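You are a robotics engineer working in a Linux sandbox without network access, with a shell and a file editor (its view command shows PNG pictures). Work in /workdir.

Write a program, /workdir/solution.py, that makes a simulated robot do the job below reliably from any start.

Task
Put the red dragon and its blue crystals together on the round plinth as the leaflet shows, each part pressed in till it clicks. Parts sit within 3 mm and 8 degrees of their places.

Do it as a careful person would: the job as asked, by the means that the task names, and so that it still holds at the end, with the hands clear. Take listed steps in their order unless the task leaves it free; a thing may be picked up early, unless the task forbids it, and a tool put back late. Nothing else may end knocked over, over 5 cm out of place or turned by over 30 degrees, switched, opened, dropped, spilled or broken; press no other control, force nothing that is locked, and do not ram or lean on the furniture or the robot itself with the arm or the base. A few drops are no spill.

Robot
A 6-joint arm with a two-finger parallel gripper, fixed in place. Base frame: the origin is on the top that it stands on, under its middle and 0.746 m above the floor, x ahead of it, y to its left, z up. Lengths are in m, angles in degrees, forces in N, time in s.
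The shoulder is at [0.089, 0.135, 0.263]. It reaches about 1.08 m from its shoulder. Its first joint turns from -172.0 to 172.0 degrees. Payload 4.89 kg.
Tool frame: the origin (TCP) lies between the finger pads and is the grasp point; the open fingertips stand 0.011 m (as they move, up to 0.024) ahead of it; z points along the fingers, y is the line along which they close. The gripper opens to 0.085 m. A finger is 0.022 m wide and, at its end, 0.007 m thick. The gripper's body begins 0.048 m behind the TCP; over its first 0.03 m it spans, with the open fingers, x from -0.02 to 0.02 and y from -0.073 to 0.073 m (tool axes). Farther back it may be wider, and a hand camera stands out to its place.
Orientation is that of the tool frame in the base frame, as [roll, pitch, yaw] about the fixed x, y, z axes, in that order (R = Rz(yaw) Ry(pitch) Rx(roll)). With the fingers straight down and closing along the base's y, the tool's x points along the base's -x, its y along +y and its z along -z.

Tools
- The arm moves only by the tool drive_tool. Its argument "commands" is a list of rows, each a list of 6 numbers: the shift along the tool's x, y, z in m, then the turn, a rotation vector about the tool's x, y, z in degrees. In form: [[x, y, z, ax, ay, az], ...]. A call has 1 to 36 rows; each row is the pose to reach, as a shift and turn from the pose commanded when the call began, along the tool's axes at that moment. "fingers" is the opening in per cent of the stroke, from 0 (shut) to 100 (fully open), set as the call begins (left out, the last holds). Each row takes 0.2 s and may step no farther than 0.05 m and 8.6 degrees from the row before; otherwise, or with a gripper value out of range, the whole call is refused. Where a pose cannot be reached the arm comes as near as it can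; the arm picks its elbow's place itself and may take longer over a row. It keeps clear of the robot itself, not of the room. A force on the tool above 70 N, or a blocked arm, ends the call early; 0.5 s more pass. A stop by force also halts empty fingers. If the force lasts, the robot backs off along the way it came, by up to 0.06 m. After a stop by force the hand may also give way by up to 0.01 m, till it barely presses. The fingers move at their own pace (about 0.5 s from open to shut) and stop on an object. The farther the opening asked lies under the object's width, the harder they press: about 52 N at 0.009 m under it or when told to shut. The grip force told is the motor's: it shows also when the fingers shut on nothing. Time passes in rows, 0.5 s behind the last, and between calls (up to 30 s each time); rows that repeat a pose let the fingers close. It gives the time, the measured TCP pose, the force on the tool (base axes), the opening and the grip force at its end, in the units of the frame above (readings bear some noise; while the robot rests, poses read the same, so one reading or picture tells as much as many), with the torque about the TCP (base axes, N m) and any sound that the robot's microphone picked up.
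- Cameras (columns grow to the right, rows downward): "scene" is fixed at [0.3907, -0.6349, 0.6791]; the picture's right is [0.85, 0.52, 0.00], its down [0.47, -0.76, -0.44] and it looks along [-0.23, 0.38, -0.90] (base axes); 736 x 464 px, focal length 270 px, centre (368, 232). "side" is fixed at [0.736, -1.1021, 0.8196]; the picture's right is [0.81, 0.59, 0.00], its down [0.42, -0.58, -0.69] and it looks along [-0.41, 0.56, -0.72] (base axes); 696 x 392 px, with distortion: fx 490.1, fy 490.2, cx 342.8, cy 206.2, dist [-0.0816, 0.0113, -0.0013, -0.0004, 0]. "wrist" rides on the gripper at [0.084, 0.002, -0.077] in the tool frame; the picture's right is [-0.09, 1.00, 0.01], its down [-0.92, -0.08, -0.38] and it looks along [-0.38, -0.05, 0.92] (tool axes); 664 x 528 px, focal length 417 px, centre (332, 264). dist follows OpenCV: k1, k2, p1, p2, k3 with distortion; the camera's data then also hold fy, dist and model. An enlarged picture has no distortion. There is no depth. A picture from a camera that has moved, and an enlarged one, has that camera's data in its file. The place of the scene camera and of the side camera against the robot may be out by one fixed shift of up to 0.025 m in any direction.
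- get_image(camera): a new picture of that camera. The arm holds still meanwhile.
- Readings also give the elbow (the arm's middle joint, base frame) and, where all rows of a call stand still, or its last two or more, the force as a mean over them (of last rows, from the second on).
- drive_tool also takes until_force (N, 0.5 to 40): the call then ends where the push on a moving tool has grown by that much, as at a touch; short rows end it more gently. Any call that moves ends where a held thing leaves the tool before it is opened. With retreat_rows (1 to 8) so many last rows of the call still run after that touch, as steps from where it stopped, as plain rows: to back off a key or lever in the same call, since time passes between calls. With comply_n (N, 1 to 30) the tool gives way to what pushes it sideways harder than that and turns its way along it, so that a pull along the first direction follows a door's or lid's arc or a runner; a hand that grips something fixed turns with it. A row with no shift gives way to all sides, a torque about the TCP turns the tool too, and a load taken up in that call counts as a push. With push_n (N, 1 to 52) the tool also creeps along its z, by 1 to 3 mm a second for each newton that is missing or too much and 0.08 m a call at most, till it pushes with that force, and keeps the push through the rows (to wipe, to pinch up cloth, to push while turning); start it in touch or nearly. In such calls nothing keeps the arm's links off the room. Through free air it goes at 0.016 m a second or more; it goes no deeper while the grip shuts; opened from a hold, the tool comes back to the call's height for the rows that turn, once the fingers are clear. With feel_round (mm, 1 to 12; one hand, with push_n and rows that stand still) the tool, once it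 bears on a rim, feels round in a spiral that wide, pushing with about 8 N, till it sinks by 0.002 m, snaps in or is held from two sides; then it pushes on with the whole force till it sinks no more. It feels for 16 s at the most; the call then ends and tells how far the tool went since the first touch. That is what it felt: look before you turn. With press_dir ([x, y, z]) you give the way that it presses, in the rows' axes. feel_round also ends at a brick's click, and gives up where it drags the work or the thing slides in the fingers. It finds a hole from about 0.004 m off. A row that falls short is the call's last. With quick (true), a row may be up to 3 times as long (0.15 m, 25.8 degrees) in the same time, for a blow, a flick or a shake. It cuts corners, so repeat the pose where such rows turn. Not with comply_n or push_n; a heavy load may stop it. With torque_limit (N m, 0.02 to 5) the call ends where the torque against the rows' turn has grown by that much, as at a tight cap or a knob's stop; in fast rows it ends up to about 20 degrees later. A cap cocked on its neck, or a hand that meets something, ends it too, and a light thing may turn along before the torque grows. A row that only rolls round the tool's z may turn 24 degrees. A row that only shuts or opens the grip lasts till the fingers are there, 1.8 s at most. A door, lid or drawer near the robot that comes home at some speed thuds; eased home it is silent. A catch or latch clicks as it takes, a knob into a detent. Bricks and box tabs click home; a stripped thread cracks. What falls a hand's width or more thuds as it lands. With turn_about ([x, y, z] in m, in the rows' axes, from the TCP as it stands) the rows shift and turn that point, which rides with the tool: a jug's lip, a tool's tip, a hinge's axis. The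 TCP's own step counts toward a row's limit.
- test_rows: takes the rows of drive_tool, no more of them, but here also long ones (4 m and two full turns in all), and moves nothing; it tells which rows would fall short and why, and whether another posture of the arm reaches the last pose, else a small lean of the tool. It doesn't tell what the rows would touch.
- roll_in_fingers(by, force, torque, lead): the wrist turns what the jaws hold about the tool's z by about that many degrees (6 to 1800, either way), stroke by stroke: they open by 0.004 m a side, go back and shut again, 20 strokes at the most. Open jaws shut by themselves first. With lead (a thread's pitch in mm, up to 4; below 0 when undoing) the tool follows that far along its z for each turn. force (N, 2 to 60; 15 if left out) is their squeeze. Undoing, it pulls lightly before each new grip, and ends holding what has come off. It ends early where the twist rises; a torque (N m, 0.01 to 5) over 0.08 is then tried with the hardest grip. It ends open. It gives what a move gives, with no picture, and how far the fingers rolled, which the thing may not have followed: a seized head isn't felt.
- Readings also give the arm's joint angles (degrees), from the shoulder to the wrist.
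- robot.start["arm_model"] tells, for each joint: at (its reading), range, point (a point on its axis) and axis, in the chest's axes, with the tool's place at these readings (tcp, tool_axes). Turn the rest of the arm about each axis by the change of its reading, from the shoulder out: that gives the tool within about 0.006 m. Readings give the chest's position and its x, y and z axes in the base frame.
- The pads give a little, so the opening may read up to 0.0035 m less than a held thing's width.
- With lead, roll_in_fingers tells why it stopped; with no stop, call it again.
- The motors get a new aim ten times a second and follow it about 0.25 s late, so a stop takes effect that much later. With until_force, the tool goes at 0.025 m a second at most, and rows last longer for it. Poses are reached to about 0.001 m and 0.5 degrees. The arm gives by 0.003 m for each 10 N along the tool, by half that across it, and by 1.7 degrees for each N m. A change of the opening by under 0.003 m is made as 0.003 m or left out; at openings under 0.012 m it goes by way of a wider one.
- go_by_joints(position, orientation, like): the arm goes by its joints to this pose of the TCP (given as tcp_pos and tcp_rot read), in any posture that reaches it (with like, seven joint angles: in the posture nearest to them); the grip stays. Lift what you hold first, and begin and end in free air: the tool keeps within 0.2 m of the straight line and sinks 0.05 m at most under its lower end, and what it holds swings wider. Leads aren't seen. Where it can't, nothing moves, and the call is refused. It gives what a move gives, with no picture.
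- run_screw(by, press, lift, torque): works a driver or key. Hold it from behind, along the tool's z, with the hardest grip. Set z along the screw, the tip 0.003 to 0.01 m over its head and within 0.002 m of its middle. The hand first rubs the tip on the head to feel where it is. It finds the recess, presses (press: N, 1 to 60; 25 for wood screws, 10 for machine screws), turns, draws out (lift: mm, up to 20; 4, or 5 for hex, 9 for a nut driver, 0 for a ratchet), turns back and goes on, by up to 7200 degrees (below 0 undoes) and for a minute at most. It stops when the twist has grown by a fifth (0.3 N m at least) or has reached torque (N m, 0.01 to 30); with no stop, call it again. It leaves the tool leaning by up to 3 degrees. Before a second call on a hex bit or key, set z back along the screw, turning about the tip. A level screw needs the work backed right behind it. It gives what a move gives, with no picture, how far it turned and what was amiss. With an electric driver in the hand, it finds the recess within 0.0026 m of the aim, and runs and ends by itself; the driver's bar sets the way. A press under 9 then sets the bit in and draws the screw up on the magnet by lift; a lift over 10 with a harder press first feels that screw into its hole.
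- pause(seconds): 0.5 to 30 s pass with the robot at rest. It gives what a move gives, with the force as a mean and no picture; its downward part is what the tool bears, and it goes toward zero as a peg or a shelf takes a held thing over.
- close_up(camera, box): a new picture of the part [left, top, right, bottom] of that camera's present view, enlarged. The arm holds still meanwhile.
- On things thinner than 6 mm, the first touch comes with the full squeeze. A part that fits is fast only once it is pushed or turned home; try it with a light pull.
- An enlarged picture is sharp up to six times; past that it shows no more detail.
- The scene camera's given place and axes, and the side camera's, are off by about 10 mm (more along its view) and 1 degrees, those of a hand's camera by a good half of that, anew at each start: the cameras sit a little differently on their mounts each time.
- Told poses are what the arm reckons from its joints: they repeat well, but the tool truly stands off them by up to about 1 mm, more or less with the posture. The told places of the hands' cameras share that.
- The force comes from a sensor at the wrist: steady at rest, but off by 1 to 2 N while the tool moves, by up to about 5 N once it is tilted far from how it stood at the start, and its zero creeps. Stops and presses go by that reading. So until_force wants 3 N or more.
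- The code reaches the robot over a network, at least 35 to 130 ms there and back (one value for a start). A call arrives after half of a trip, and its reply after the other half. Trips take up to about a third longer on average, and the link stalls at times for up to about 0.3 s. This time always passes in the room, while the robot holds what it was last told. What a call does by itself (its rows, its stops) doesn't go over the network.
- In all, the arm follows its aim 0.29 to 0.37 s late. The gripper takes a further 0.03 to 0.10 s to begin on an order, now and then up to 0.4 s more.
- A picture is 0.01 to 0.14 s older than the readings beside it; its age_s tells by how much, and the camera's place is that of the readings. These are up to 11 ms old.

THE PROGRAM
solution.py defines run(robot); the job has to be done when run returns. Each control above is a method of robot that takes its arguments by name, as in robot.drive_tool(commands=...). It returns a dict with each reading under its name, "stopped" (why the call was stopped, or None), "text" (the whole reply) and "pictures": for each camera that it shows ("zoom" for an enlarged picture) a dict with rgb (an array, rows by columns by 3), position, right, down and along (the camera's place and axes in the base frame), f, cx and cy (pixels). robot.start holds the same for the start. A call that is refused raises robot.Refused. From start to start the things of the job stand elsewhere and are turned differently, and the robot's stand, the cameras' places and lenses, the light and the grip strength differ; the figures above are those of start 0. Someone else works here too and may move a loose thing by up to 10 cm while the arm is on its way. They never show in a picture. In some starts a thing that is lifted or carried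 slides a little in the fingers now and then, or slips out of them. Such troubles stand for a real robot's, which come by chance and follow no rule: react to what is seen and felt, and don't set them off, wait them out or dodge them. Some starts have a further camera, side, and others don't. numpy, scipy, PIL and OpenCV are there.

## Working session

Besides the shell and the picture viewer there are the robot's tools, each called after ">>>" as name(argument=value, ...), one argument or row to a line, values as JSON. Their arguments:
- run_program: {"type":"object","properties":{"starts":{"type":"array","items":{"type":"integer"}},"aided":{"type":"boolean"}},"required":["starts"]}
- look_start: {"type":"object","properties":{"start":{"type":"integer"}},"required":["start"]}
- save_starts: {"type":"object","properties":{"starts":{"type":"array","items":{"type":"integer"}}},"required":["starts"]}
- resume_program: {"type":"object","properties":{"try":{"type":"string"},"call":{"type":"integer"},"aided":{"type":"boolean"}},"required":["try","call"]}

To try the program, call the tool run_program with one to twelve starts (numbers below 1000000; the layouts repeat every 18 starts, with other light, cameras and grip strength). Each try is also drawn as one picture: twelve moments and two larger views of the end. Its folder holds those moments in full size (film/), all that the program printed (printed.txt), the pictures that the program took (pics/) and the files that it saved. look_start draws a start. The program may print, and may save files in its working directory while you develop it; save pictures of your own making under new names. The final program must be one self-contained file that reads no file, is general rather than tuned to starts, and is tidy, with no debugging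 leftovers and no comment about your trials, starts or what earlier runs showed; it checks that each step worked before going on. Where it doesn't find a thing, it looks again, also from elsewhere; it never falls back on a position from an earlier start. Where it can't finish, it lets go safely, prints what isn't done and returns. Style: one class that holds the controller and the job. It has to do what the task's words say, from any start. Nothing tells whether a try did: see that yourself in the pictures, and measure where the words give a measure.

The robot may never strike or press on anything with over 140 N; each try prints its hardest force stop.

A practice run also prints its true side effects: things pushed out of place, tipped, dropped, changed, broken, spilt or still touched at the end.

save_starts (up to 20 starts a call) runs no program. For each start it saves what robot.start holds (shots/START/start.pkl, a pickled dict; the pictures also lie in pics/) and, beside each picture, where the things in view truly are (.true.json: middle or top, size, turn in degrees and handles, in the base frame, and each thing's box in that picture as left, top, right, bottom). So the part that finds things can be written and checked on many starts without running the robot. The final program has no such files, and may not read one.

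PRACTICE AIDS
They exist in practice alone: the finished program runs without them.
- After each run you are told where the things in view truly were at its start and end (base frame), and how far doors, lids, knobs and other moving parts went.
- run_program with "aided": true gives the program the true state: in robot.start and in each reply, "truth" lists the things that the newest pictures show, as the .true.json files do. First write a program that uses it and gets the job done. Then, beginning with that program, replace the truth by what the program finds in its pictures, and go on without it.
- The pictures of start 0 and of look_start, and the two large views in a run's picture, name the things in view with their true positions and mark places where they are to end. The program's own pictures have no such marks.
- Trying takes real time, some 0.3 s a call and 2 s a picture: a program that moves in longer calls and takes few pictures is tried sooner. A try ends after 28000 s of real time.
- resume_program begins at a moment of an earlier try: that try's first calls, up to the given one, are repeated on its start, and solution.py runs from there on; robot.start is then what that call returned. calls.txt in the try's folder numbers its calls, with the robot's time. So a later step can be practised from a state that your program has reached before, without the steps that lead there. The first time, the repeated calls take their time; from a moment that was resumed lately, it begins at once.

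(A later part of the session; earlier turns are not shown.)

```bash
cd /workdir && ls && wc -l src/* && cat src/z_job.py
```

```text
__pycache__
dev
mont.py
pics
runs
shots
solution.py
src
start0
v
    83 src/a_geometry.py
   133 src/b_shapes.py
   111 src/c_mesh.py
   116 src/d_edges.py
   119 src/e_search.py
    63 src/f_calibrate.py
    84 src/g_arm.py
   191 src/h_room.py
   138 src/i_grasp.py
   107 src/j_survey.py
   860 src/z_job.py
  2005 total
# ---------------------------------------------------------------- the controller and the job

SURE = 0.56
PRESS = 55


class Setback(Exception):
    """A step went wrong; a new look and a new try may mend it."""


class DragonBuilder:
    """Finds the kit with the hand camera, then mounts the parts in the leaflet's order."""

    def __init__(self, robot):
        self.robot, self.rng = robot, np.random.default_rng(3)
        self.held, self.clicks = None, 0
        self.read(robot.start)
        self.lens = view_of(robot.start["pictures"]["wrist"])
        self.camera = inverse(self.tool) @ self.lens.told
        self.camera_error, self.white = np.zeros(6), {"wrist": 1, "zoom": 1}
        self.scale, self.sizes, self.table = 1.0, {"stand": 1.0}, 0.0
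        self.poses, self.last_seen, self.on_table = {"stand": np.eye(4)}, {}, []
        self.mounted, self.pressed = [], []
        self.failures = {name: [] for name in SEATS}

    # ------------------------------------------------------------ moving

    def read(self, reply):
        self.tool = pose(Rotation.from_euler("xyz", reply["tcp_rot"], degrees=True).as_matrix(), reply["tcp_pos"])
        self.gap = round(float(np.clip(reply["finger_gap"], 0, OPEN)), 4)
        self.force, self.touched = np.array(reply["wrist_force"]), bool(reply.get("stopped"))
        sounds = " ".join(line for line in reply["text"].split("\n") if "heard" in line)
        self.clicks += sounds.count("snap") - sounds.count("pop")
        slack = self.held and reply["gripper_force"] < 3 and self.robot.pause(seconds=1)["gripper_force"] < 3
        if slack or self.held and self.gap < 1.2 * MM:
            name = self.held.name
            self.last_seen[name], self.held = np.r_[self.tool[:2, 3], self.table], None
            raise Setback(f"the {name} slipped out of the fingers")

    def drive(self, poses, gap=None, **options):
        """Drive through tool poses; tells whether the arm went all the way."""
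        if gap is not None:
            options["fingers"] = float(np.clip(100 * gap / OPEN, 0, 100))
        for k in range(0, len(poses), 20):
            steps = [inverse(self.tool) @ T for T in poses[k:k + 20]]
            reply = self.robot.drive_tool(commands=[np.r_[T[:3, 3], turn_of(T)].tolist() for T in steps], **options)
            self.note(reply, options)  #DEV
            self.read(reply)
            if self.touched or "out of reach" in reply["text"]:
                return False
        return True

    def glide(self, T, step=0.015, **options):
        return self.drive(straight(self.tool, T, step), **options)

    def set_fingers(self, gap):
        self.drive([self.tool] * 3, gap)

    def model(self, name):
        return model_of(name, self.sizes.get(name, self.scale))

    def racks(self):
        return [rack for rack in RACKS if rack in self.poses]

    def table_middle(self):
        return moved(self.poses["leaflet"], [0, -0.33, 0])

    def missing(self):
        return [name for name in SEATS if name not in self.poses and not (self.held and self.held.name == name)]

    def room(self, without=()):
        """All that the arm has to keep clear of.

        Unseen things may reach up to floor, and a held part is carried behind edge, over the table."""
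        things = tuple((name, self.sizes.get(name, self.scale), tuple(T.ravel())) for name, T in self.poses.items()
                       if name not in without)
        room = Record(cloud=cloud_around(things), table=self.table - MM, floor=0.3, wall=shift([0, 9, 0]), edge=-9,
                      laden=bool(self.held))
        if "leaflet" in self.poses:
            room.floor = 0.14 if set(WINGS) & set(self.missing()) else 0.06
            room.wall = self.poses["leaflet"] @ shift([0, 0.12, 0])
        for rack in self.racks():
            room.wall[:3, :3] = self.poses[rack][:3, :3]
            room.edge = self.poses[rack][:3, 3] @ room.wall[:3, 1] - 0.24 if self.held else room.edge
        return room

    def load(self, *gaps):
        """Balls that fill the hand, as it is and at further openings, and what it holds."""
        balls = [hand_balls(gap) for gap in {round(gap, 3) for gap in (self.gap,) + gaps}]
        if self.held:
            points = moved(inverse(self.held.grip), thinned(self.model(self.held.name).skin, 7 * MM))
            balls.append(np.c_[points, np.full(len(points), 3 * MM)])
        return np.concatenate(balls)

    def travel(self, goal, gap=None, gentle=0.0):
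        """Go to a pose round everything known, by feel for a last gentle stretch; tells whether there was a way."""
        trip = self.room(), self.tool, goal, self.load(self.gap if gap is None else gap), self.rng
        sweeps = route(*trip) or route(*trip) or route(*trip)
        if sweeps is None:
            self.log("no route", joints_at(self.tool).round(), joints_at(goal).round())  #DEV
            return False
        for T in sweeps:
            rows = T[:0:-3][::-1]
            far = np.flatnonzero(length((rows - goal)[:, :3, 3]) >= gentle).max(initial=-1) + 1
            if not (self.drive(rows[:far], gap) and self.drive(rows[far:], gap, until_force=10)):
                touched = self.touched
                self.glide(T[max(0, length((T - self.tool).reshape(-1, 16)).argmin() - 3)])
                if touched:
                    raise Setback("the hand met something on its way")
                return False
        return self.glide(goal)

    # ------------------------------------------------------------ looking

    def look(self, centre=None, radius=None):
        """A picture from the hand camera, enlarged around a place if one is given."""
        if centre is None:
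            kind, reply = "wrist", self.robot.get_image(camera="wrist")
        else:
            seen, size = moved(inverse(self.tool @ self.camera), centre), np.array(self.lens.rgb.shape[1::-1])
            half = size * np.clip(radius * self.lens.f / max(seen[2], 0.03) / size[1], 1 / 12, 1 / 2)
            middle = np.clip(to_pixels(self.lens, seen), half, size - half)
            box = np.round(np.r_[middle - half, middle + half]).astype(int).tolist()
            kind, reply = "zoom", self.robot.close_up(camera="wrist", box=box)
        view = view_of(reply["pictures"][kind])
        view.kind, view.tool, view.gap = kind, view.told @ inverse(self.camera), self.gap
        self.keep(view)  #DEV
        view.rgb *= self.white[kind]
        view.pose = nudged(view.told, self.camera_error)
        return self.covered([view], self.poses)[0]

    def covered(self, views, sought=()):
        """Mark in views what the hand and the known things hide, but for the things sought."""
        for view in views:
            things = {name: T for name, T in self.poses.items() if name != "stand"}
            if self.held:
                things[self.held.name] = view.tool @ inverse(self.held.grip)
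            names = [name for name in things if name not in sought]
            mesh = joined([hand_mesh(view.gap, slice(5))] + [self.model(name).mesh for name in names],
                          [view.tool] + [things[name] for name in names])
            shown, near = render(view, mesh, np.eye(4))
            view.cover = cv2.dilate(near.astype(np.float32), np.ones((3, 3)))
            view.colours = np.where(shown >= 0, mesh.colours[mesh.patches[shown]], NOTHING)
        return views

    def aimed_at(self, centre, roll, lean, distance, aside=(0, 0)):
        """The tool pose from which the camera has a place in view, in its middle or aside of that."""
        yaw = heading(centre - SHOULDER) + 166 - roll
        T = turn(UP * yaw) @ turn([lean[1], lean[0], 0]) @ turn([180, 0, 0])
        return shift(centre - moved(T @ self.camera, distance * np.r_[aside, 1])) @ T

    def roomy(self, T):
        room = self.room()
        return T[clearance(room, T, self.load(OPEN), 0.03, room.floor) > 0.018]

    def look_round(self, centre, radius, distance=0.24, sought=()):
        """Visit poses that show a place from ever new sides, with nothing in between, and a wing not edge on."""
        T = np.array([self.aimed_at(centre, roll, (forward, sideways), far) for roll in range(-160, 161, 20)
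                      for forward in (-25, 0, 20) for sideways in (-20, 0, 20) for far in (distance, distance + 0.1)])
        T = self.roomy(T)
        sights, tree = (T @ self.camera)[:, :3, 3] - centre, self.room(sought).cloud.tree
        lines = centre + unit(sights)[:, None, None] * np.arange(0.01, 0.2, 0.006)[:, None, None] \
            + directions(12) * radius * 0.5
        hidden = (tree.query(lines, distance_upper_bound=4 * MM)[0] < 1).any(1).mean(1)
        costs = 6 * hidden + 10 * length(sights) + (angle(sights, UP) / 45) ** 2
        if len(sought) == 1 and sought[0] in WINGS:
            costs += 2 * np.exp(-(unit(sights) @ self.poses[sought[0]][:3, 1] / 0.4) ** 2)
        while np.isfinite(costs).any():
            best = np.argmin(costs + length(joints_at(T) - joints_at(self.tool)) / 150)
            costs[best] = np.inf
            if self.travel(T[best]):
                costs += np.maximum(55 - angle(sights, sights[best]), 0) / 8
                yield

    def views_of(self, centre, radius, count, sought=()):
        return [self.look(centre, radius) for _ in islice(self.look_round(centre, radius, sought=sought), count)]

    def look_from_high(self, centre, roll, lean=0):
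        """A wide picture from above everything on the table, or None where the arm can't get."""
        T = level([*centre[:2], 0.36], heading(centre - SHOULDER) + 166 - roll) @ turn([0, lean, 0]) @ turn([180, 0, 0])
        return self.look() if joint_room(joints_at(T)) > 0 and self.travel(T, OPEN) else None

    # ------------------------------------------------------------ finding the kit

    def slide_to(self, place):
        poses = straight(self.tool, pose(self.tool[:3, :3], place), 0.03)
        self.drive(list(takewhile(lambda T: joint_room(joints_at(T)) > -3, poses)))

    def get_over_plinth(self):
        """Rise, swing clear of the stand's pole and go over the plinth; yields the rough places where it may be."""
        spots = [spot_plinth(view_of(picture), np.array([0.35, 0, 0.015]), 0.95)
                 for picture in self.robot.start["pictures"].values()]
        places = [spot.place for spot in sorted(spots, key=lambda spot: -spot.score) if spot.score > 0.12]
        places += [moved(turn(UP * yaw, SHOULDER), [0.62, 0, 0.015]) for yaw in (0, -35, 35, -70, 70)]
        self.slide_to(np.maximum(self.tool[:3, 3], [-9, -9, 0.36]))
        pan = joints_at(self.tool)[0]
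        if not -100 < pan < 80:
            self.drive([turn(UP * k, SHOULDER) @ self.tool for k in np.linspace(0, np.clip(pan, -100, 80) - pan, 30)])
        self.slide_to(np.r_[self.tool[:2, 3], 0.36])
        self.slide_to(np.r_[places[0][:2], 0.36])
        for place in places:
            view = self.look_from_high(place, 45 * np.sign(joints_at(self.tool)[5]))
            if view:
                spot = spot_plinth(view, place, 0.5)
                self.log("plinth spot", place, spot.place, spot.score)  #DEV
                if spot.score > 0.1:
                    yield spot.place

    def survey(self):
        """Find the leaflet and the plinth, calibrate the hand camera on the plinth, and find every part."""
        for centre in self.get_over_plinth():
            self.poses = {"stand": np.eye(4)}
            way = np.sign(joints_at(self.tool)[5])
            around = [self.look_from_high(centre, way * roll, lean) for roll in (135, 45, -45, -135) for lean in (0, 22)]
            wide, around = list(filter(None, around[::2])), list(filter(None, around))
            if len(wide) < 2:
                continue
            self.balance(around, centre)
            if self.find_leaflet(around, centre * [1, 1, 0], 5) and self.calibrate(centre, around):
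                self.find_leaflet(self.covered(around, ["leaflet"]), self.poses["plinth"][:3, 3], 0.5)
                self.find_missing(wide)
                return True
        raise Setback("the plinth and the leaflet weren't found")

    def balance(self, views, centre):
        """Make the stone of the plinth grey, in these views and in later ones of their kind."""
        stone = [project(view, centre + directions(300)[None] * [0.045, 0.045, 0]) for view in views]
        colour = np.median(np.concatenate([sample(view.rgb, at)[within(view, at)] for view, at in zip(views, stone)]), 0) + 1
        self.white[views[0].kind] *= colour.mean() / colour
        for view in views:
            view.rgb *= colour.mean() / colour

    def find_leaflet(self, views, plinth, doubt):
        for view in views:
            view.doubt = doubt
        fit = fit_leaflet(views, plinth)
        self.log("leaflet", fit.share, fit.pose[:3, 3], fit.size)  #DEV
        if fit.share > 0.5:
            self.poses["leaflet"], self.sizes["leaflet"] = fit.pose, fit.size
        return fit.share > 0.5

    def calibrate(self, centre, wide):
        """Look at the plinth from many sides: that gives the camera's true seat, the plinth and the kit's size."""
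        shots = ((-140, 0, 0.3, (0, 0)), (-100, 0, 0.3, (0.42, 0)), (-60, 25, 0.3, (0, -0.3)),
                 (-20, -10, 0.3, (-0.42, 0)), (20, 15, 0.33, (0, 0)), (60, -20, 0.28, (0.42, -0.2)),
                 (100, 5, 0.3, (-0.42, -0.2)), (140, -10, 0.27, (0, 0)))
        for _ in range(2):
            views = []
            for roll, lean, distance, aside in shots[::-1 if joints_at(self.tool)[5] > 0 else 1]:
                T = self.roomy(np.array([self.aimed_at(centre, roll, (lean + (12 - lean) * k, 0), distance + 0.1 * k,
                                                       np.multiply(aside, 1 - k * k)) for k in np.linspace(0, 1, 9)]))
                if len(T) and self.travel(T[0]):
                    views.append(self.look(centre, 0.115))
            if len(views) < 4:
                return False
            self.camera_error, points = camera_error(views, centre)
            for view in views + wide:
                view.pose = nudged(view.told, self.camera_error)
            centre = np.median([spot_plinth(view, centre, 0.2).place for view in views + wide], 0)
            top = np.median(np.r_[points[length(points - centre) < 0.06, 2], 0.022])
            fit = fit_plinth(views[3:] + views[:3], mesh_of(SOLIDS["plinth"]), np.r_[centre[:2], top - 0.0255],
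                             (0.93, 1.0), 4)
            self.log("plinth", len(views), fit.share, fit.pose[:3, 3], fit.size, top, self.camera_error, "spot", centre)  #DEV
            if fit.share > 0.62:
                self.poses["plinth"], self.scale, self.table = fit.pose, fit.size, fit.pose[2, 3]
< truncated lines 289-610 >
...urns=turns, count=4)
            for way in np.radians(range(0, 360, 45)):
                start = shift(self.tool[:3, :3] @ [np.cos(way), 0, np.sin(way)] * far * MM) @ T
                yield refine(views, pinned, start, (4, 3, 2, 1.2, 0.8, 0.5), [2] * 3 + [6] * 3)

    def check_held(self):
        """See how the part sits in the fingers, and return the view.

        A big change has to fit clearly better, the more so along the line of sight, where it hardly shows."""
        name, T = self.held.name, self.held_pose()
        shape = shape_of(name, self.scale)
        pinned = Record(mesh=shape.mesh, middle=self.pinch())
        views = self.covered([self.look(moved(T, shape.middle), shape.radius + 0.012)], [name])
        near = Record(share=-1)
        for degrees in np.r_[[0 * UP], 2 * np.eye(3), -2 * np.eye(3), 4 * directions(8)]:
            if near.share < 0.86:
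                other = refine(views, pinned, T @ turn(degrees, pinned.middle), (2, 2, 1.2, 0.8, 0.5), [0.7] * 3 + [3] * 3)
                near = other if other.share > near.share + 0.06 else near
        fit, sight = near, unit(moved(T, pinned.middle) - views[0].pose[:3, 3])
        for other in self.slid_fits(views, shape, pinned) if near.share < 0.72 else ():
            lead = 0.1 + min(20 * abs(sight @ (moved(other.pose, pinned.middle) - moved(T, pinned.middle))), 0.2)
            if other.share > max(near.share + lead, fit.share, 0.55) and other.support > 1.2 * near.support:
                fit = other
            if fit.share > 0.8:
                break
        E = inverse(T) @ fit.pose  #DEV
        self.log("in hand", fit.share, (E[:3, 3] / MM).round(1), turn_of(E).round(1), "gap", self.gap / MM)  #DEV
        if fit.share > 0.45:
            self.held.grip = inverse(fit.pose) @ self.tool
        return views[0]

    def lift(self):
        """Raise the held part a little, the way that is most clear.

        The grip is no harder than the part's leverage asks for, since a hard one flings a part that slips."""
        lever = length(self.pinch() - shape_of(self.held.name, self.scale).heart)
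        eased = self.gap - max(2.5 * MM, lever * (0.16 if self.held.name == "body" else 0.045))
        if eased > 3.5 * MM:
            self.set_fingers(eased)
        ways = np.r_[[UP], directions(60)[:14]]
        room, load = self.room(), self.load()
        clear = sum(clearance(room, np.array([shift(way * far) @ self.tool for way in ways]), load, 6 * MM)
                    for far in (0.008, 0.016, 0.025))
        upright = self.held_pose()[2, 2] > 0.98
        self.glide(shift(0.025 * ways[0 if upright else np.argmax(clear + 0.01 * ways[:, 2])]) @ self.tool, 0.005)

    def carry(self, places):
        """Take the held part to just over the best place that it can be put in with this grip."""
        room, held = self.room(), self.held
        best_fee = min(place.fee for place in places if place.goal)
        costs = np.array([place.fee - best_fee if place.goal and held.grasp.final else place.left for place in places])
        misses = sum(place.misses for place in places)
        costs = costs.clip(0, 60) + [3 * (place.misses + misses * (place.depth > 0)) + hold_costs(
            room, shift(2 * MM * UP) @ place.pose, held.grip[None], np.array([held.grasp.width]), True)[0] for place in places]
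        for k in np.argsort(costs)[:8]:
            over = shift(UP * (places[k].depth + 0.012)) @ places[k].pose
            if costs[k] < np.inf and self.travel(over @ held.grip, gentle=0.03):
                self.log("carried to", places[k].on, costs[k], "up", places[k].pose[2, :3].round(2), "tilt", angle(self.tool[:3, 2], -UP).round())  #DEV
                return places[k]
        raise Setback(f"there is no place for the {held.name} in this grip")

    def aim(self, place, view):
        """Correct a place by what the view from just over it shows."""
        T, mouth = self.poses[place.on], place.pose[:3, 3]
        if place.on == "plinth":
            names, shape = ["plinth"] + self.mounted, self.dragon(mouth)
        else:
            names, shape = [place.on], Record(mesh=self.model(place.on).mesh, middle=moved(inverse(T), mouth))
        fit = refine(self.covered([view], names), shape, T, doubt=(0.8, 0.8, 0.4, 0.05, 0.05, 0.3))
        self.log("aim", fit.share, ((moved(fit.pose, shape.middle) - mouth) / MM).round(1), turn_of(inverse(T) @ fit.pose)[2])  #DEV
        if fit.share > 0.4:
            place.pose = fit.pose @ inverse(T) @ place.pose
        elif place.on == "plinth" and fit.share:
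            self.find_plinth_again()
            return np.less(apart(T, self.poses["plinth"]), (2 * MM, 1)).all()
        return True

    def all_clicked(self):
        return self.clicks > len(self.mounted)

    def press(self, place, force, rest):
        """Press the held part down till it clicks or bears the force, then ease off; tells whether it went in.

        On the rim of a hole it slides round in a spiral, turning to and fro. It gives way before it levers anything loose."""
        k = np.linspace(0, 1, 121)
        twist = {"body": 0.8, "crystal": 3}.get(self.held.name, 7) * k * np.sin(21 * k)
        spiral = np.c_[2.6 * k ** 0.5 * np.cos(41 * k ** 0.5), 2.6 * k ** 0.5 * np.sin(41 * k ** 0.5), 0 * k, twist]
        rim, borne = place.depth / MM - 1.8, 0
        for _ in range(80):
            push, (*aside, height) = self.force - rest, (self.held_pose() - place.pose)[:3, 3] / MM
            inside = not place.depth or height < 0.47 * place.depth / MM
            rim = max(rim, height) if push[2] > 2.5 else rim
            wanted = force if inside else min(force, 4.5 + 3.7 * max(rim - height, 0) ** 1.3)
            bears, high = push[2] > 0.75 * wanted, place.depth and height > 2.5
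            self.log("   press", len(spiral), (moved(inverse(place.pose), self.held_pose()[:3, 3]) / MM).round(1), (push @ place.pose[:3, :3]).round(1))  #DEV
            borne += inside and bears
            if borne > (10 if high else 2) or self.all_clicked() or max(-height, length(aside)) > 4 or len(spiral) < 4:
                break
            sideways = unit(push[:2] + 1e-6) * np.clip((length(push[:2]) - 3 * bool(bears and high)) / 6, 0, 0.8)
            steps = np.r_[sideways, np.clip((push[2] - wanted) / 5, -1.5, 1), 0][None]
            if bears and high:
                steps, spiral = steps + (spiral[1:4] - spiral[0]) * [1, 1, 1, height > rim - 1.5], spiral[3:]
            self.drive([shift(step[:3] * MM) @ turn(step[3] * UP, self.held_pose()[:3, 3]) @ self.tool for step in steps])
        for _ in range(6):
            push = self.force - rest
            if length(push) < 3.5:
                break
            self.drive([shift(np.clip(push / [8, 8, 5], -6, 6) * MM) @ self.tool])
        if borne and force == PRESS:
            self.pressed.append(self.held.name)
        return self.all_clicked() or not place.depth or inside and height > -4

    def lower(self, place):
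        """Set the held part down or into its hole; tells whether it is there."""
        T, home = place.pose @ self.held.grip, place.on == "plinth" and self.held.grasp.final
        for rise in (6 * MM, 3 * MM):
            self.glide(shift(UP * (place.depth + rise)) @ T)
        rest = self.force
        self.glide(shift(-2 * MM * UP) @ T, 0.001, until_force=3.5)
        inside = self.press(place, PRESS if home else 9 if place.depth else 3, rest)
        if self.all_clicked() or not (inside and place.depth):
            return inside
        self.check_held()
        error = inverse(place.pose) @ self.held_pose()
        self.log("in hole", (error[:3, 3] / MM).round(1), turn_of(error).round(1))  #DEV
        return length(error[:2, 3]) < 3 * MM and error[2, 3] < 0.55 * place.depth and angle(error[:3, 2], UP) < 12

    def put(self, places):
        """Put the held part in the best of its places, and tell which that was."""
        self.lift()
        for _ in range(7):
            self.check_held()
            place, grip = self.carry(places), self.held.grip
            self.set_fingers(0)
            view = self.check_held()
            if place.on != "table" and not self.aim(place, view):
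                places = self.places_for(self.held.name, self.room())
            elif np.less(apart(grip, self.held.grip), (3 * MM, 4)).all():
                if self.lower(place):
                    return place
                place.misses += 1
            self.lift()
        raise Setback(f"the {self.held.name} didn't go into its hole")

    def release(self):
        held, T = self.held, self.held_pose()
        self.poses[held.name], self.held = T, None
        self.set_fingers(max(self.gap, held.grasp.width) + PLAY)
        self.glide(self.tool @ shift(-STAND_OFF * UP), 0.008)

    def put_back(self, T):
        """Set the held part down where it lay or, if there is no way there, on what is below."""
        with suppress(Setback):
            self.travel(shift(0.02 * UP) @ T @ self.held.grip, gentle=0.03)
        if self.held:
            self.glide(shift(-0.3 * UP) @ self.tool, 0.003, until_force=4)
            self.release()

    def drag(self, name):
        """Set the shut fingertips on a lying part that can't be gripped where it is, and draw it into the open."""
        T = self.poses[name]
        for hand, way in self.plan_drags(name)[:12] if T[2, 2] < 0.95 else ():
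            if self.travel(shift(0.02 * UP) @ hand, 0, 0.03):
                self.glide(shift(-8 * MM * UP) @ hand, 0.002, until_force=4)
                self.log("drag", way, "touch", (self.tool - hand)[2, 3] / MM, self.force, "tilt", angle(self.tool[:3, 2], -UP).round())  #DEV
                self.drive([self.tool] * 5 + straight(self.tool, shift(way) @ self.tool, length(way) / 14),
                           push_n=6, press_dir=(-self.tool[2, :3]).tolist())
                self.log("dragged", (self.tool - hand)[:3, 3] / MM, self.force)  #DEV
                self.poses[name] = shift((self.tool - hand)[:3, 3] * [1, 1, 0]) @ T
                self.glide(shift(0.02 * UP) @ self.tool)
                return
        raise Setback(f"there is no way to take the {name} to its seat")

    def transfer(self, name, grasps, places):
        """Take a part one step on its way; the hand ends empty."""
        start, seated = self.poses[name], self.in_seat(name, (3 if name in self.pressed else 8) * MM)
        self.pick(name, grasps)
        try:
            if seated and self.held.grasp.final:
                self.press(places[0], PRESS, self.force)
            elif self.put(places).on != "table":
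                self.failures[name].pop()
            self.release()
        finally:
            if self.held:
                self.put_back(start)

    # ------------------------------------------------------------ the job

    def check_plinth(self, views, place):
        """Note how the plinth stands after a part was pushed into it."""
        fit = refine(self.covered(views, ["plinth"] + self.mounted), self.dragon(place), self.poses["plinth"],
                     (6, 4, 3, 2, 1.2, 0.8, 0.5), (3, 3, 0.2, 0.02, 0.02, 2))
        self.log("plinth after", fit.share, ((fit.pose - self.poses["plinth"])[:3, 3] / MM).round(1))  #DEV
        if fit.share > 0.5:
            self.set_plinth(fit.pose)
        else:
            self.find_plinth_again()

    def press_others_again(self):
        """Press the mounted parts once more, till the one that has popped loose clicks."""
        for name in self.mounted:
            grasps, places = self.plan(name)
            firm = [grasp for grasp in grasps if grasp.final]
            if firm and not self.all_clicked():
                with suppress(Setback):
                    self.transfer(name, firm, places)

    def keep_in_reach(self, name):
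        """Move a part away from the plinth if the growing dragon would bar the way to it."""
        centre = self.poses["plinth"][:3, 3]
        if name in self.poses and length(self.poses[name][:3, 3] - centre) < 0.25:
            later = self.cost_with(name, {other: self.seat_of(other) for other in takewhile(name.__ne__, SEATS)})
            if later > 30 and later > self.cost_with(name, {}) + 8 and self.locate(name):
                self.transfer(name, *self.plan(name, keep_out=np.r_[centre, 0.14][None]))

    def advance(self, name):
        """Look how a part lies and take it one step on; tells whether it has clicked and sits in its place."""
        if name in self.poses and not self.all_clicked():
            self.check_around(self.poses[name][:3, 3], name)
        views = self.locate(name)
        if not views:
            raise Setback(f"the {name} wasn't found")
        if self.all_clicked() or apart(self.poses[name], self.seat_of(name))[0] < 0.015:
            self.check_plinth(views, self.poses[name][:3, 3])
            E = inverse(self.seat_of(name)) @ self.poses[name]  #DEV
            self.log("SEATED", name, self.clicks, (E[:3, 3] / MM).round(1), turn_of(E).round(1))  #DEV
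        if self.in_seat(name, 3 * MM) and (self.all_clicked() or self.pressed.count(name) > 1):
            if not self.all_clicked():
                self.press_others_again()
            if not self.all_clicked():
                print(f"The {name} sits in its place, but no click was heard.")
            self.mounted.append(name)
            self.clicks = len(self.mounted)
            self.set_plinth(self.poses["plinth"])
            return True
        self.clicks = min(self.clicks, len(self.mounted))
        if move := self.next_move(name):
            self.transfer(*move)
        else:
            self.drag(name)
        return False

    def keep_trying(self, tries, step, *things):
        """Repeat a step till it succeeds, or fails again and again in the same way."""
        troubles = ["a part didn't click home"]
        while tries and troubles[-6:].count(troubles[-1]) < 6:
            tries -= 1
            try:
                if step(*things):
                    return
            except (Setback, self.robot.Refused) as setback:
                self.log("SETBACK", setback)  #DEV
                troubles.append(str(setback))
        raise Setback(troubles[-1])

    def run(self):
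        try:
            self.keep_trying(3, self.survey)
            for name in SEATS:
                self.checkpoint(name)  #DEV
                self.keep_trying(16, self.advance, name)
                for later in ("neck", "head") if name == "body" else ():
                    with suppress(Setback):
                        self.keep_in_reach(later)
            print("The dragon and its crystals are in their places.")
        except Setback as trouble:
            print(f"Stopped: {trouble}. Not mounted: {', '.join(name for name in SEATS if name not in self.mounted)}.")
        with suppress(Setback):
            self.travel(shift(0.08 * UP) @ self.tool)


def run(robot):
    DragonBuilder(robot).run()
```

```bash
cd /workdir && cp -r src dev/src_v11 && sed -n 285,615p src/z_job.py
```

```text
                    if not lumps or len(tried) > 9:
                        break
                    tried.append(lumps[0].centre)
                    self.identify(lumps[0], names, views)
            if not self.missing():
                return

    def wide_views(self, place, count):
        views = []
        for _ in islice(self.look_round(place, 0.05, 0.38, list(self.poses.keys() - {"stand", "leaflet"})), count):
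            views.append(self.look())
        return views

    def identify(self, lump, names, wide):
        """Find out from close by which part a lump is and how it lies."""
        views = self.covered(self.views_of(lump.centre, np.clip(lump.radius + 0.035, 0.07, 0.11), 2))
        lumps = blobs(views + wide, np.r_[lump.centre[:2], self.table], 0.12, names == ["crystal"])
        if len(views) < 2 or not lumps:
            return
        lump = max(lumps, key=lambda other: other.size / (0.02 + length(other.centre - lump.centre)) ** 2)

        def unlikeness(name):
            points = thinned(self.model(name).skin, 6 * MM)
            radius = np.percentile(length(points - points.mean(0)), 90)
            return (abs(np.log(len(points) / lump.size)) + 2 * abs(np.log(radius / lump.radius))
                    + ((name in WINGS) != (lump.top > self.table + 0.085)))

        fits = {}
        for name in sorted(names, key=unlikeness):
            if name in WINGS and not fits.keys() & WINGS and self.find_racked_wing(lump, views, wide):
                return
            fits[name] = search(views, shape_of(name, self.scale), lump.centre, 0.008)
            self.log("  try", name, fits[name].share, lump.centre, lump.size, lump.radius, lump.top)  #DEV
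            if fits[name].share > 0.7 and (name not in WINGS or set(WINGS) & set(names) <= fits.keys()):
                break
        name = max(fits, key=lambda name: fits[name].share)
        if fits[name].share > SURE:
            self.poses[name] = fits[name].pose
            self.on_table.append(moved(fits[name].pose, shape_of(name, self.scale).middle))

    def find_racked_wing(self, lump, views, wide):
        """A wing that stands upright, and the rack under it, which also tells the two wings apart."""
        pairs = [(name, rack) for name, rack in zip(WINGS, RACKS) if name in self.missing() and rack not in self.poses]
        upright = dict(freedom=UP, count=3, turns=Rotation.from_rotvec(np.outer(np.linspace(0, 2 * np.pi, 400), UP)))
        for limits in (upright, {}) if pairs and lump.top > self.table + 0.07 else ():
            fits = []
            for name, rack in pairs:
                fit = search(views, shape_of(name, self.scale), lump.centre, 0.012, **limits)
                under = fit_standing(views + wide, self.model(rack).mesh,
                                     level([*fit.pose[:2, 3], self.table], heading(fit.pose[:, 0])), 1,
                                     (8, 5, 3, 2, 1, 1), (2, 2, 0.5, 3, 0.01))
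                fits.append(Record(share=min(fit.share, under.share), poses={name: fit.pose, rack: under.pose}))
                self.log("  try", name, fit.share, under.share, lump.centre)  #DEV
            if best_of(fits).share > 0.5:
                self.poses.update(best_of(fits).poses)
                return True
        return False

    def seat_of(self, name):
        return self.poses["plinth"] @ shift(np.multiply(SEATS[name], self.scale * MM))

    def dragon(self, middle):
        """The plinth with what is mounted on it, as one shape."""
        seats = [inverse(self.poses["plinth"]) @ self.seat_of(name) for name in self.mounted]
        return Record(mesh=joined([self.model(name).mesh for name in ["plinth"] + self.mounted], [np.eye(4)] + seats),
                      middle=moved(inverse(self.poses["plinth"]), middle))

    def set_plinth(self, T):
        self.poses["plinth"] = T
        self.poses.update({name: self.seat_of(name) for name in self.mounted})

    def find_plinth_again(self):
        """Search for the plinth afresh; a fit that comes out just where it stood needn't be a sure one."""
        names, before = ["plinth"] + self.mounted, self.poses["plinth"]
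        centre = before[:3, 3] + 0.018 * UP
        for _ in range(3):
            spots = [spot_plinth(view, centre, 0.35) for view in self.wide_views(centre, 2)]
            centre = max(spots, key=lambda spot: spot.score).place if spots else centre
            self.set_plinth(pose(before[:3, :3], np.r_[centre[:2], self.table]))
            views = self.covered(self.views_of(centre, 0.115, 3, names), names)
            fit = fit_plinth(views, self.dragon(centre).mesh, self.poses["plinth"][:3, 3], (1,), 0.01)
            self.log("plinth again", fit.share, fit.pose[:3, 3])  #DEV
            if fit.share > (0.4 if np.less(apart(before, fit.pose), (3 * MM, 2)).all() else SURE):
                return self.set_plinth(fit.pose)
        self.set_plinth(before)
        raise Setback("the plinth wasn't found again")

    def check_around(self, place, but):
        """Make sure with a wide picture that the things around a place, but one, still are where they were."""
        for view in self.wide_views(place, 1):
            doubted = []
            for name in self.loose(but):
                shape, T = shape_of(name, self.scale), self.poses[name]
                heart = moved(T, shape.heart)
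                if within(view, project(view, heart), 15):
                    votes = vote_map(self.covered([view], [name])[0], heart, shape.radius)
                    if vote([votes], shape, T[None, :3, :3], heart[None])[0] * MM ** 2 < -0.15 * shape.areas.min():
                        doubted.append(name)
            centre = self.poses["plinth"][:3, 3]
            if within(view, project(view, centre), 20):
                fit = refine(self.covered([view], ["plinth"] + self.mounted), self.dragon(centre), self.poses["plinth"],
                             (3, 2, 1), (1, 1, 0.5, 0.1, 0.1, 0.5))
                self.log("plinth check", fit.share, "doubted", doubted)  #DEV
                if fit.share < 0.45:
                    self.find_plinth_again()
            for name in doubted:
                self.locate(name)

    def loose(self, but):
        return [name for name in SEATS if name in self.poses and name not in self.mounted + [but]]

    def locate(self, name):
        """Look closely at how a part lies now, and search if it isn't where it was; returns the views that show it."""
        shape = shape_of(name, self.scale)
        for _ in range(3):
            if name not in self.poses:
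                self.find_missing([], self.last_seen.get(name))
            if name not in self.poses:
                break
            guess = self.poses[name]
            views = self.covered(self.views_of(moved(guess, shape.middle), shape.radius + 0.012, 2, [name]), [name])
            fit = refine(views, shape, guess)
            if fit.share < 0.68 and views:
                fit = best_of([fit, search(views, shape, moved(guess, shape.heart), 0.008)])
            self.log("locate", name, fit.share, np.round(apart(guess, fit.pose), 4), "up", fit.pose[2, :3].round(2))  #DEV
            if fit.share > SURE:
                self.poses[name] = fit.pose
                return views
            self.last_seen[name] = self.poses.pop(name)[:3, 3]
        return []

    def in_seat(self, name, height):
        """Whether a part stands in its seat, less than a height from home."""
        error = inverse(self.seat_of(name)) @ self.poses[name]
        turned = min(length(turn_of(error @ turn(UP * yaw))) for yaw in range(0, 360, 90 if name == "crystal" else 360))
        return length(error[:2, 3]) < 2.8 * MM and abs(error[2, 3]) < height and turned < 7.5

    # ------------------------------------------------------------ planning

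    def free_spots(self, room, radius):
        """Up to five spots of the table with room for a part."""
        # The table top is convex, so it lies under everything between the things that stand on it.
        feet = [moved(T, self.model(name).mesh.points) for name, T in self.poses.items() if name in ("leaflet",) + RACKS]
        sides = ConvexHull(np.vstack(feet + self.on_table + [self.poses["plinth"][:3, 3]])[:, :2]).equations
        spots = level_grid(np.r_[self.poses["plinth"][:2, 3], self.table], 0.5, 0.015).reshape(-1, 3)
        spots = spots[(spots[:, :2] @ sides[:, :2].T + sides[:, 2]).max(1) < -0.4 * radius]
        free = cKDTree(thinned(room.cloud.tree.data * [1, 1, 0], 4 * MM)[:, :2]).query(spots[:, :2])[0] - radius
        for _ in range(5):
            if free.max() > 4 * MM:
                yield spots[free.argmax()]
                free[length(spots - spots[free.argmax()]) < 0.09] = 0

    def edge_fee(self, place):
        """What it costs to put a part near the table's front edge."""
        return 16 * max(-0.32 - moved(inverse(self.poses["leaflet"]), place)[1], 0)

    def places_for(self, name, room):
        """Where a part can be put: its seat first, then free rack holes and free spots on the table.

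        A wing can also lean on a rack, which lets a finger under it."""
        bulk, shape, mm, places = bulk_of(name, self.scale), shape_of(name, self.scale), self.scale * MM, []
        pegged = bulk[:, 2].min() < -MM
        ends = np.array([self.poses.get(name, self.tool), self.seat_of(name)])[:, :2, 3]

        def add(T, on, fee):
            depth = 0 if on == "table" else (10.5 if pegged else 6.8) * mm
            detour = length(ends - T[:2, 3]).sum() - length(ends[1] - ends[0])
            fee += (self.edge_fee(T[:3, 3]) + 4 * detour) * (on != "plinth")
            places.append(Record(pose=T, on=on, depth=depth, fee=fee, left=fee + 5, misses=0, goal=on == "plinth"))

        def is_free(points):
            return np.isinf(room.cloud.tree.query(points, distance_upper_bound=6 * MM)[0]).all()

        for yaw in range(0, 360, 90 if name == "crystal" else 360):
            add(self.seat_of(name) @ turn(UP * yaw), "plinth", 8 if name == "head" else 0)
        for rack in self.racks() if pegged else ():
            for y, yaw in product((0,) + RACK_HOLES[rack], range(0, 360, 90)):
                T = self.poses[rack] @ level([0, y * mm, RACK_TOP * mm], yaw - PEG_TURNS.get(name, 0))
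                if is_free(moved(T, bulk[bulk[:, 2] > 8 * MM])):
                    add(T, rack, 1)
        spots = list(self.free_spots(room, shape.radius))
        for up in RESTS[name]:
            lying = pose(Rotation.align_vectors(UP, up)[0].as_matrix())
            for spot, yaw in product(spots, range(0, 360, 45)):
                T = lying @ shift(-shape.middle)
                add(level(spot - UP * moved(T, bulk)[:, 2].min(), yaw) @ T, "table", 0.5 if up[2] == 1 else 2)
            leaning = turn([0, -23, 0]) @ turn(-UP * heading(lying[:, 2])) @ lying
            leaning[:3, 3] = -79 * mm, -moved(leaning, shape.middle)[1], -moved(leaning, bulk)[:, 2].min()
            for rack, y, yaw in product(self.racks() if name in WINGS else (), (-35, -90, -145), (0, 180)):
                T = self.poses[rack] @ level([0, y * mm, 0], yaw) @ leaning
                if is_free(moved(T, bulk) + 0.01 * UP):
                    add(T, "table", 2)
        return places

    def plan(self, name, without=(), keep_out=None):
        """The grasps that can begin to bring a part home, or else out of some balls, best first, and its places."""
        grasps, room = grasps_of(name, self.scale), self.room([name, *without])
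        places, final = self.places_for(name, room), grasps.firm | (keep_out is not None)
        doubts = np.zeros(len(grasps.cost))
        for k in self.failures[name]:
            alike = length((grasps.pose - grasps.pose[k])[:, :3, :3].reshape(-1, 9)) < 0.8
            doubts += (grasps.hold == grasps.hold[k]) * (0.7 + 1.5 * alike) + alike
        if keep_out is not None:
            places, points = [place for place in places if not place.goal], thinned(self.model(name).skin, 0.015)
            for place in places:
                away = length(moved(place.pose, points)[:, None] - keep_out[:, :3]) - keep_out[:, 3]
                place.goal, place.fee = True, place.fee + 200 * max(0.06 - away.min(), 0)
        total = plan_moves(room, grasps, self.poses[name], places, final, doubts ** 2 / 3)
        self.log("plan", name, total.min(), total.min() < np.inf and [places[k].on for k in plan_moves.chain], without, keep_out is not None)  #DEV
        return [Record(number=k, pose=grasps.pose[k], width=grasps.width[k], final=final[k], cost=total[k])
                for k in np.argsort(total)[:60] if total[k] < np.inf], places

    def cost_with(self, name, changes):
        """What it would cost to bring a part home if some things stood elsewhere."""
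        poses = self.poses
        self.poses = poses | changes
        grasps, self.poses = self.plan(name)[0], poses
        return grasps[0].cost if grasps else 99

    def next_move(self, name):
        """The part to take next, with its grasps and places: the one named, a loose one that is in its way, or None."""
        grasps, places = self.plan(name)
        if grasps:
            return name, grasps, places
        points = np.array([self.poses[name][:3, 3], self.seat_of(name)[:3, 3]])
        near = sorted(self.loose(name), key=lambda other: length(self.poses[other][:3, 3] - points).min())
        for others in [[other] for other in near] + [near[:count] for count in range(2, len(near) + 1)]:
            for grasp in self.plan(name, others)[0][:1]:
                T = (self.poses[name] @ grasp.pose)[None]
                keep_out = np.r_[carried(T, hand_balls(OPEN))[0], arm_balls(joints_at(T))[0], np.c_[points, [0.08, 0.12]]]
                for other in others:
                    grasps, places = self.plan(other, keep_out=keep_out)
                    if grasps:
                        return other, grasps, places
        return None

    def plan_drags(self, name):
        """Tool poses that bear on a part near its middle, each with a way to draw it, the most promising first."""
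        room, T = self.room([name]), self.poses[name]
        points = moved(T, thinned(bulk_of(name, self.scale), 3 * MM))
        central = points[np.argsort(length((points - moved(T, shape_of(name, self.scale).heart))[:, :2]))[:40]]
        top = central[central[:, 2].argmax()]
        hands = np.array([turn(UP * yaw) @ turn([180, 0, 0]) @ turn([*lean, 0]) @ shift(-fingertip(0) * UP)
                          for yaw in range(0, 360, 30) for lean in product((0, -25, 25), (0, -20, 20, -40, 40))])
        hands[:, :3, 3] -= [moved(hand, min(hand_balls(0)[:, :3], key=lambda ball: hand[2, :3] @ ball)) for hand in hands]
        options = []
        for far, yaw in product((0.035, 0.09), range(0, 360, 30)):
            way = moved(turn(UP * yaw), [far, 0, 0])
            costs = np.max([hold_costs(room, shift(top + 3 * MM * UP + k * way), hands, np.zeros(len(hands)), True)
                            for k in (0, 0.5, 1)], 0)
            free = room.cloud.tree.query(points + np.linspace(0.1, 1, 10)[:, None, None] * way)[0].min(1)
            if costs.min() < np.inf and free.min() > min(0.9 * free[0], 3 * MM) and free[-1] > 2 * MM:
                costs += (self.cost_with(name, {name: shift(way) @ T}) / 5 + 3 * np.exp(-free[-1] / 0.03)
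                          + 10 * self.edge_fee(top + way) + 40 * length(top + way - self.table_middle())
                          + 30 * far * self.rng.random())
                options += [(costs[k], shift(top) @ hands[k], way) for k in np.argsort(costs)[:3] if costs[k] < np.inf]
        return [option[1:] for option in sorted(options, key=lambda option: option[0])]

    # ------------------------------------------------------------ handling a part

    def reach_for(self, name, grasps):
        """Bring the open hand up to a part, for the best grasp that the arm gets to."""
        for grasp in grasps[:2] + grasps[2::8]:
            self.failures[name].append(grasp.number)
            if self.travel(self.poses[name] @ grasp.pose @ shift(-STAND_OFF * UP), grasp.width + PLAY, 0.04):
                return grasp
        raise Setback(f"the hand doesn't get to the {name}")

    def pick(self, name, grasps):
        """Take a last look at a part from close by, close in on it and grip it."""
        shape, T, grasp = shape_of(name, self.scale), self.poses[name], self.reach_for(name, grasps)
        self.log("grasp", grasps_of(name, self.scale).hold[grasp.number], "z", grasp.pose[:3, 2].round(2), "tilt", angle(self.tool[:3, 2], -UP).round())  #DEV
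        view = self.look(moved(T, shape.middle), shape.radius + 0.005)
        fit = refine(self.covered([view], [name]), shape, T, doubt=(0.7, 0.7, 0.5, 0.7, 0.7, 0.7))
        self.log("pregrasp", fit.share, ((fit.pose - T)[:3, 3] / MM).round(1))  #DEV
        if 0 < fit.share < 0.42:
            raise Setback(f"the {name} isn't where it was")
        T = fit.pose @ grasp.pose
        if self.glide(T, 0.004, until_force=6) or apart(self.tool, T)[0] < 2.5 * MM:
            self.set_fingers(0)
            self.log("gripped", self.gap / MM, grasp.width / MM, self.force)  #DEV
            if self.gap > max(1.5 * MM, 0.75 * grasp.width - 4 * MM):
                self.held = Record(name=name, grip=inverse(fit.pose) @ self.tool, grasp=grasp)
                del self.poses[name]
                return
            self.set_fingers(grasp.width + PLAY)
        self.glide(T @ shift(-STAND_OFF * UP))
        raise Setback(f"the fingers didn't get hold of the {name}")

    def held_pose(self):
        return self.tool @ inverse(self.held.grip)

    def pinch(self):
        """Where the fingers squeeze the held part, in its axes."""
        return moved(self.held.grip, UP * (fingertip(self.gap) - 8 * MM))

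    def slid_fits(self, views, shape, pinned):
        """Fits of the held part from where it may have slid or turned to between the pads."""
        T = self.held_pose()
        for slid, far in ((0.7, 5), (4, 10), (2, 15)):
            yield refine(views, pinned, T, (8, 6, 4, 3, 2, 1.2, 0.8, 0.5), [slid] * 3 + [6] * 3)
            turns = Rotation.from_matrix(T[:3, :3]) * Rotation.from_rotvec(self.rng.normal(size=(300, 3)) * 0.25)
            yield search(views, shape, moved(T, shape.heart), 0.002, turns=turns, count=4)
            for way in np.radians(range(0, 360, 45)):
                start = shift(self.tool[:3, :3] @ [np.cos(way), 0, np.sin(way)] * far * MM) @ T
                yield refine(views, pinned, start, (4, 3, 2, 1.2, 0.8, 0.5), [2] * 3 + [6] * 3)

    def check_held(self):
        """See how the part sits in the fingers, and return the view.

        A big change has to fit clearly better, the more so along the line of sight, where it hardly shows."""
        name, T = self.held.name, self.held_pose()
        shape = shape_of(name, self.scale)
        pinned = Record(mesh=shape.mesh, middle=self.pinch())
        views = self.covered([self.look(moved(T, shape.middle), shape.radius + 0.012)], [name])
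        near = Record(share=-1)
        for degrees in np.r_[[0 * UP], 2 * np.eye(3), -2 * np.eye(3), 4 * directions(8)]:
            if near.share < 0.86:
                other = refine(views, pinned, T @ turn(degrees, pinned.middle), (2, 2, 1.2, 0.8, 0.5), [0.7] * 3 + [3] * 3)
                near = other if other.share > near.share + 0.06 else near
        fit, sight = near, unit(moved(T, pinned.middle) - views[0].pose[:3, 3])
        for other in self.slid_fits(views, shape, pinned) if near.share < 0.72 else ():
            lead = 0.1 + min(20 * abs(sight @ (moved(other.pose, pinned.middle) - moved(T, pinned.middle))), 0.2)
            if other.share > max(near.share + lead, fit.share, 0.55) and other.support > 1.2 * near.support:
                fit = other
            if fit.share > 0.8:
                break
        E = inverse(T) @ fit.pose  #DEV
        self.log("in hand", fit.share, (E[:3, 3] / MM).round(1), turn_of(E).round(1), "gap", self.gap / MM)  #DEV
        if fit.share > 0.45:
            self.held.grip = inverse(fit.pose) @ self.tool
```

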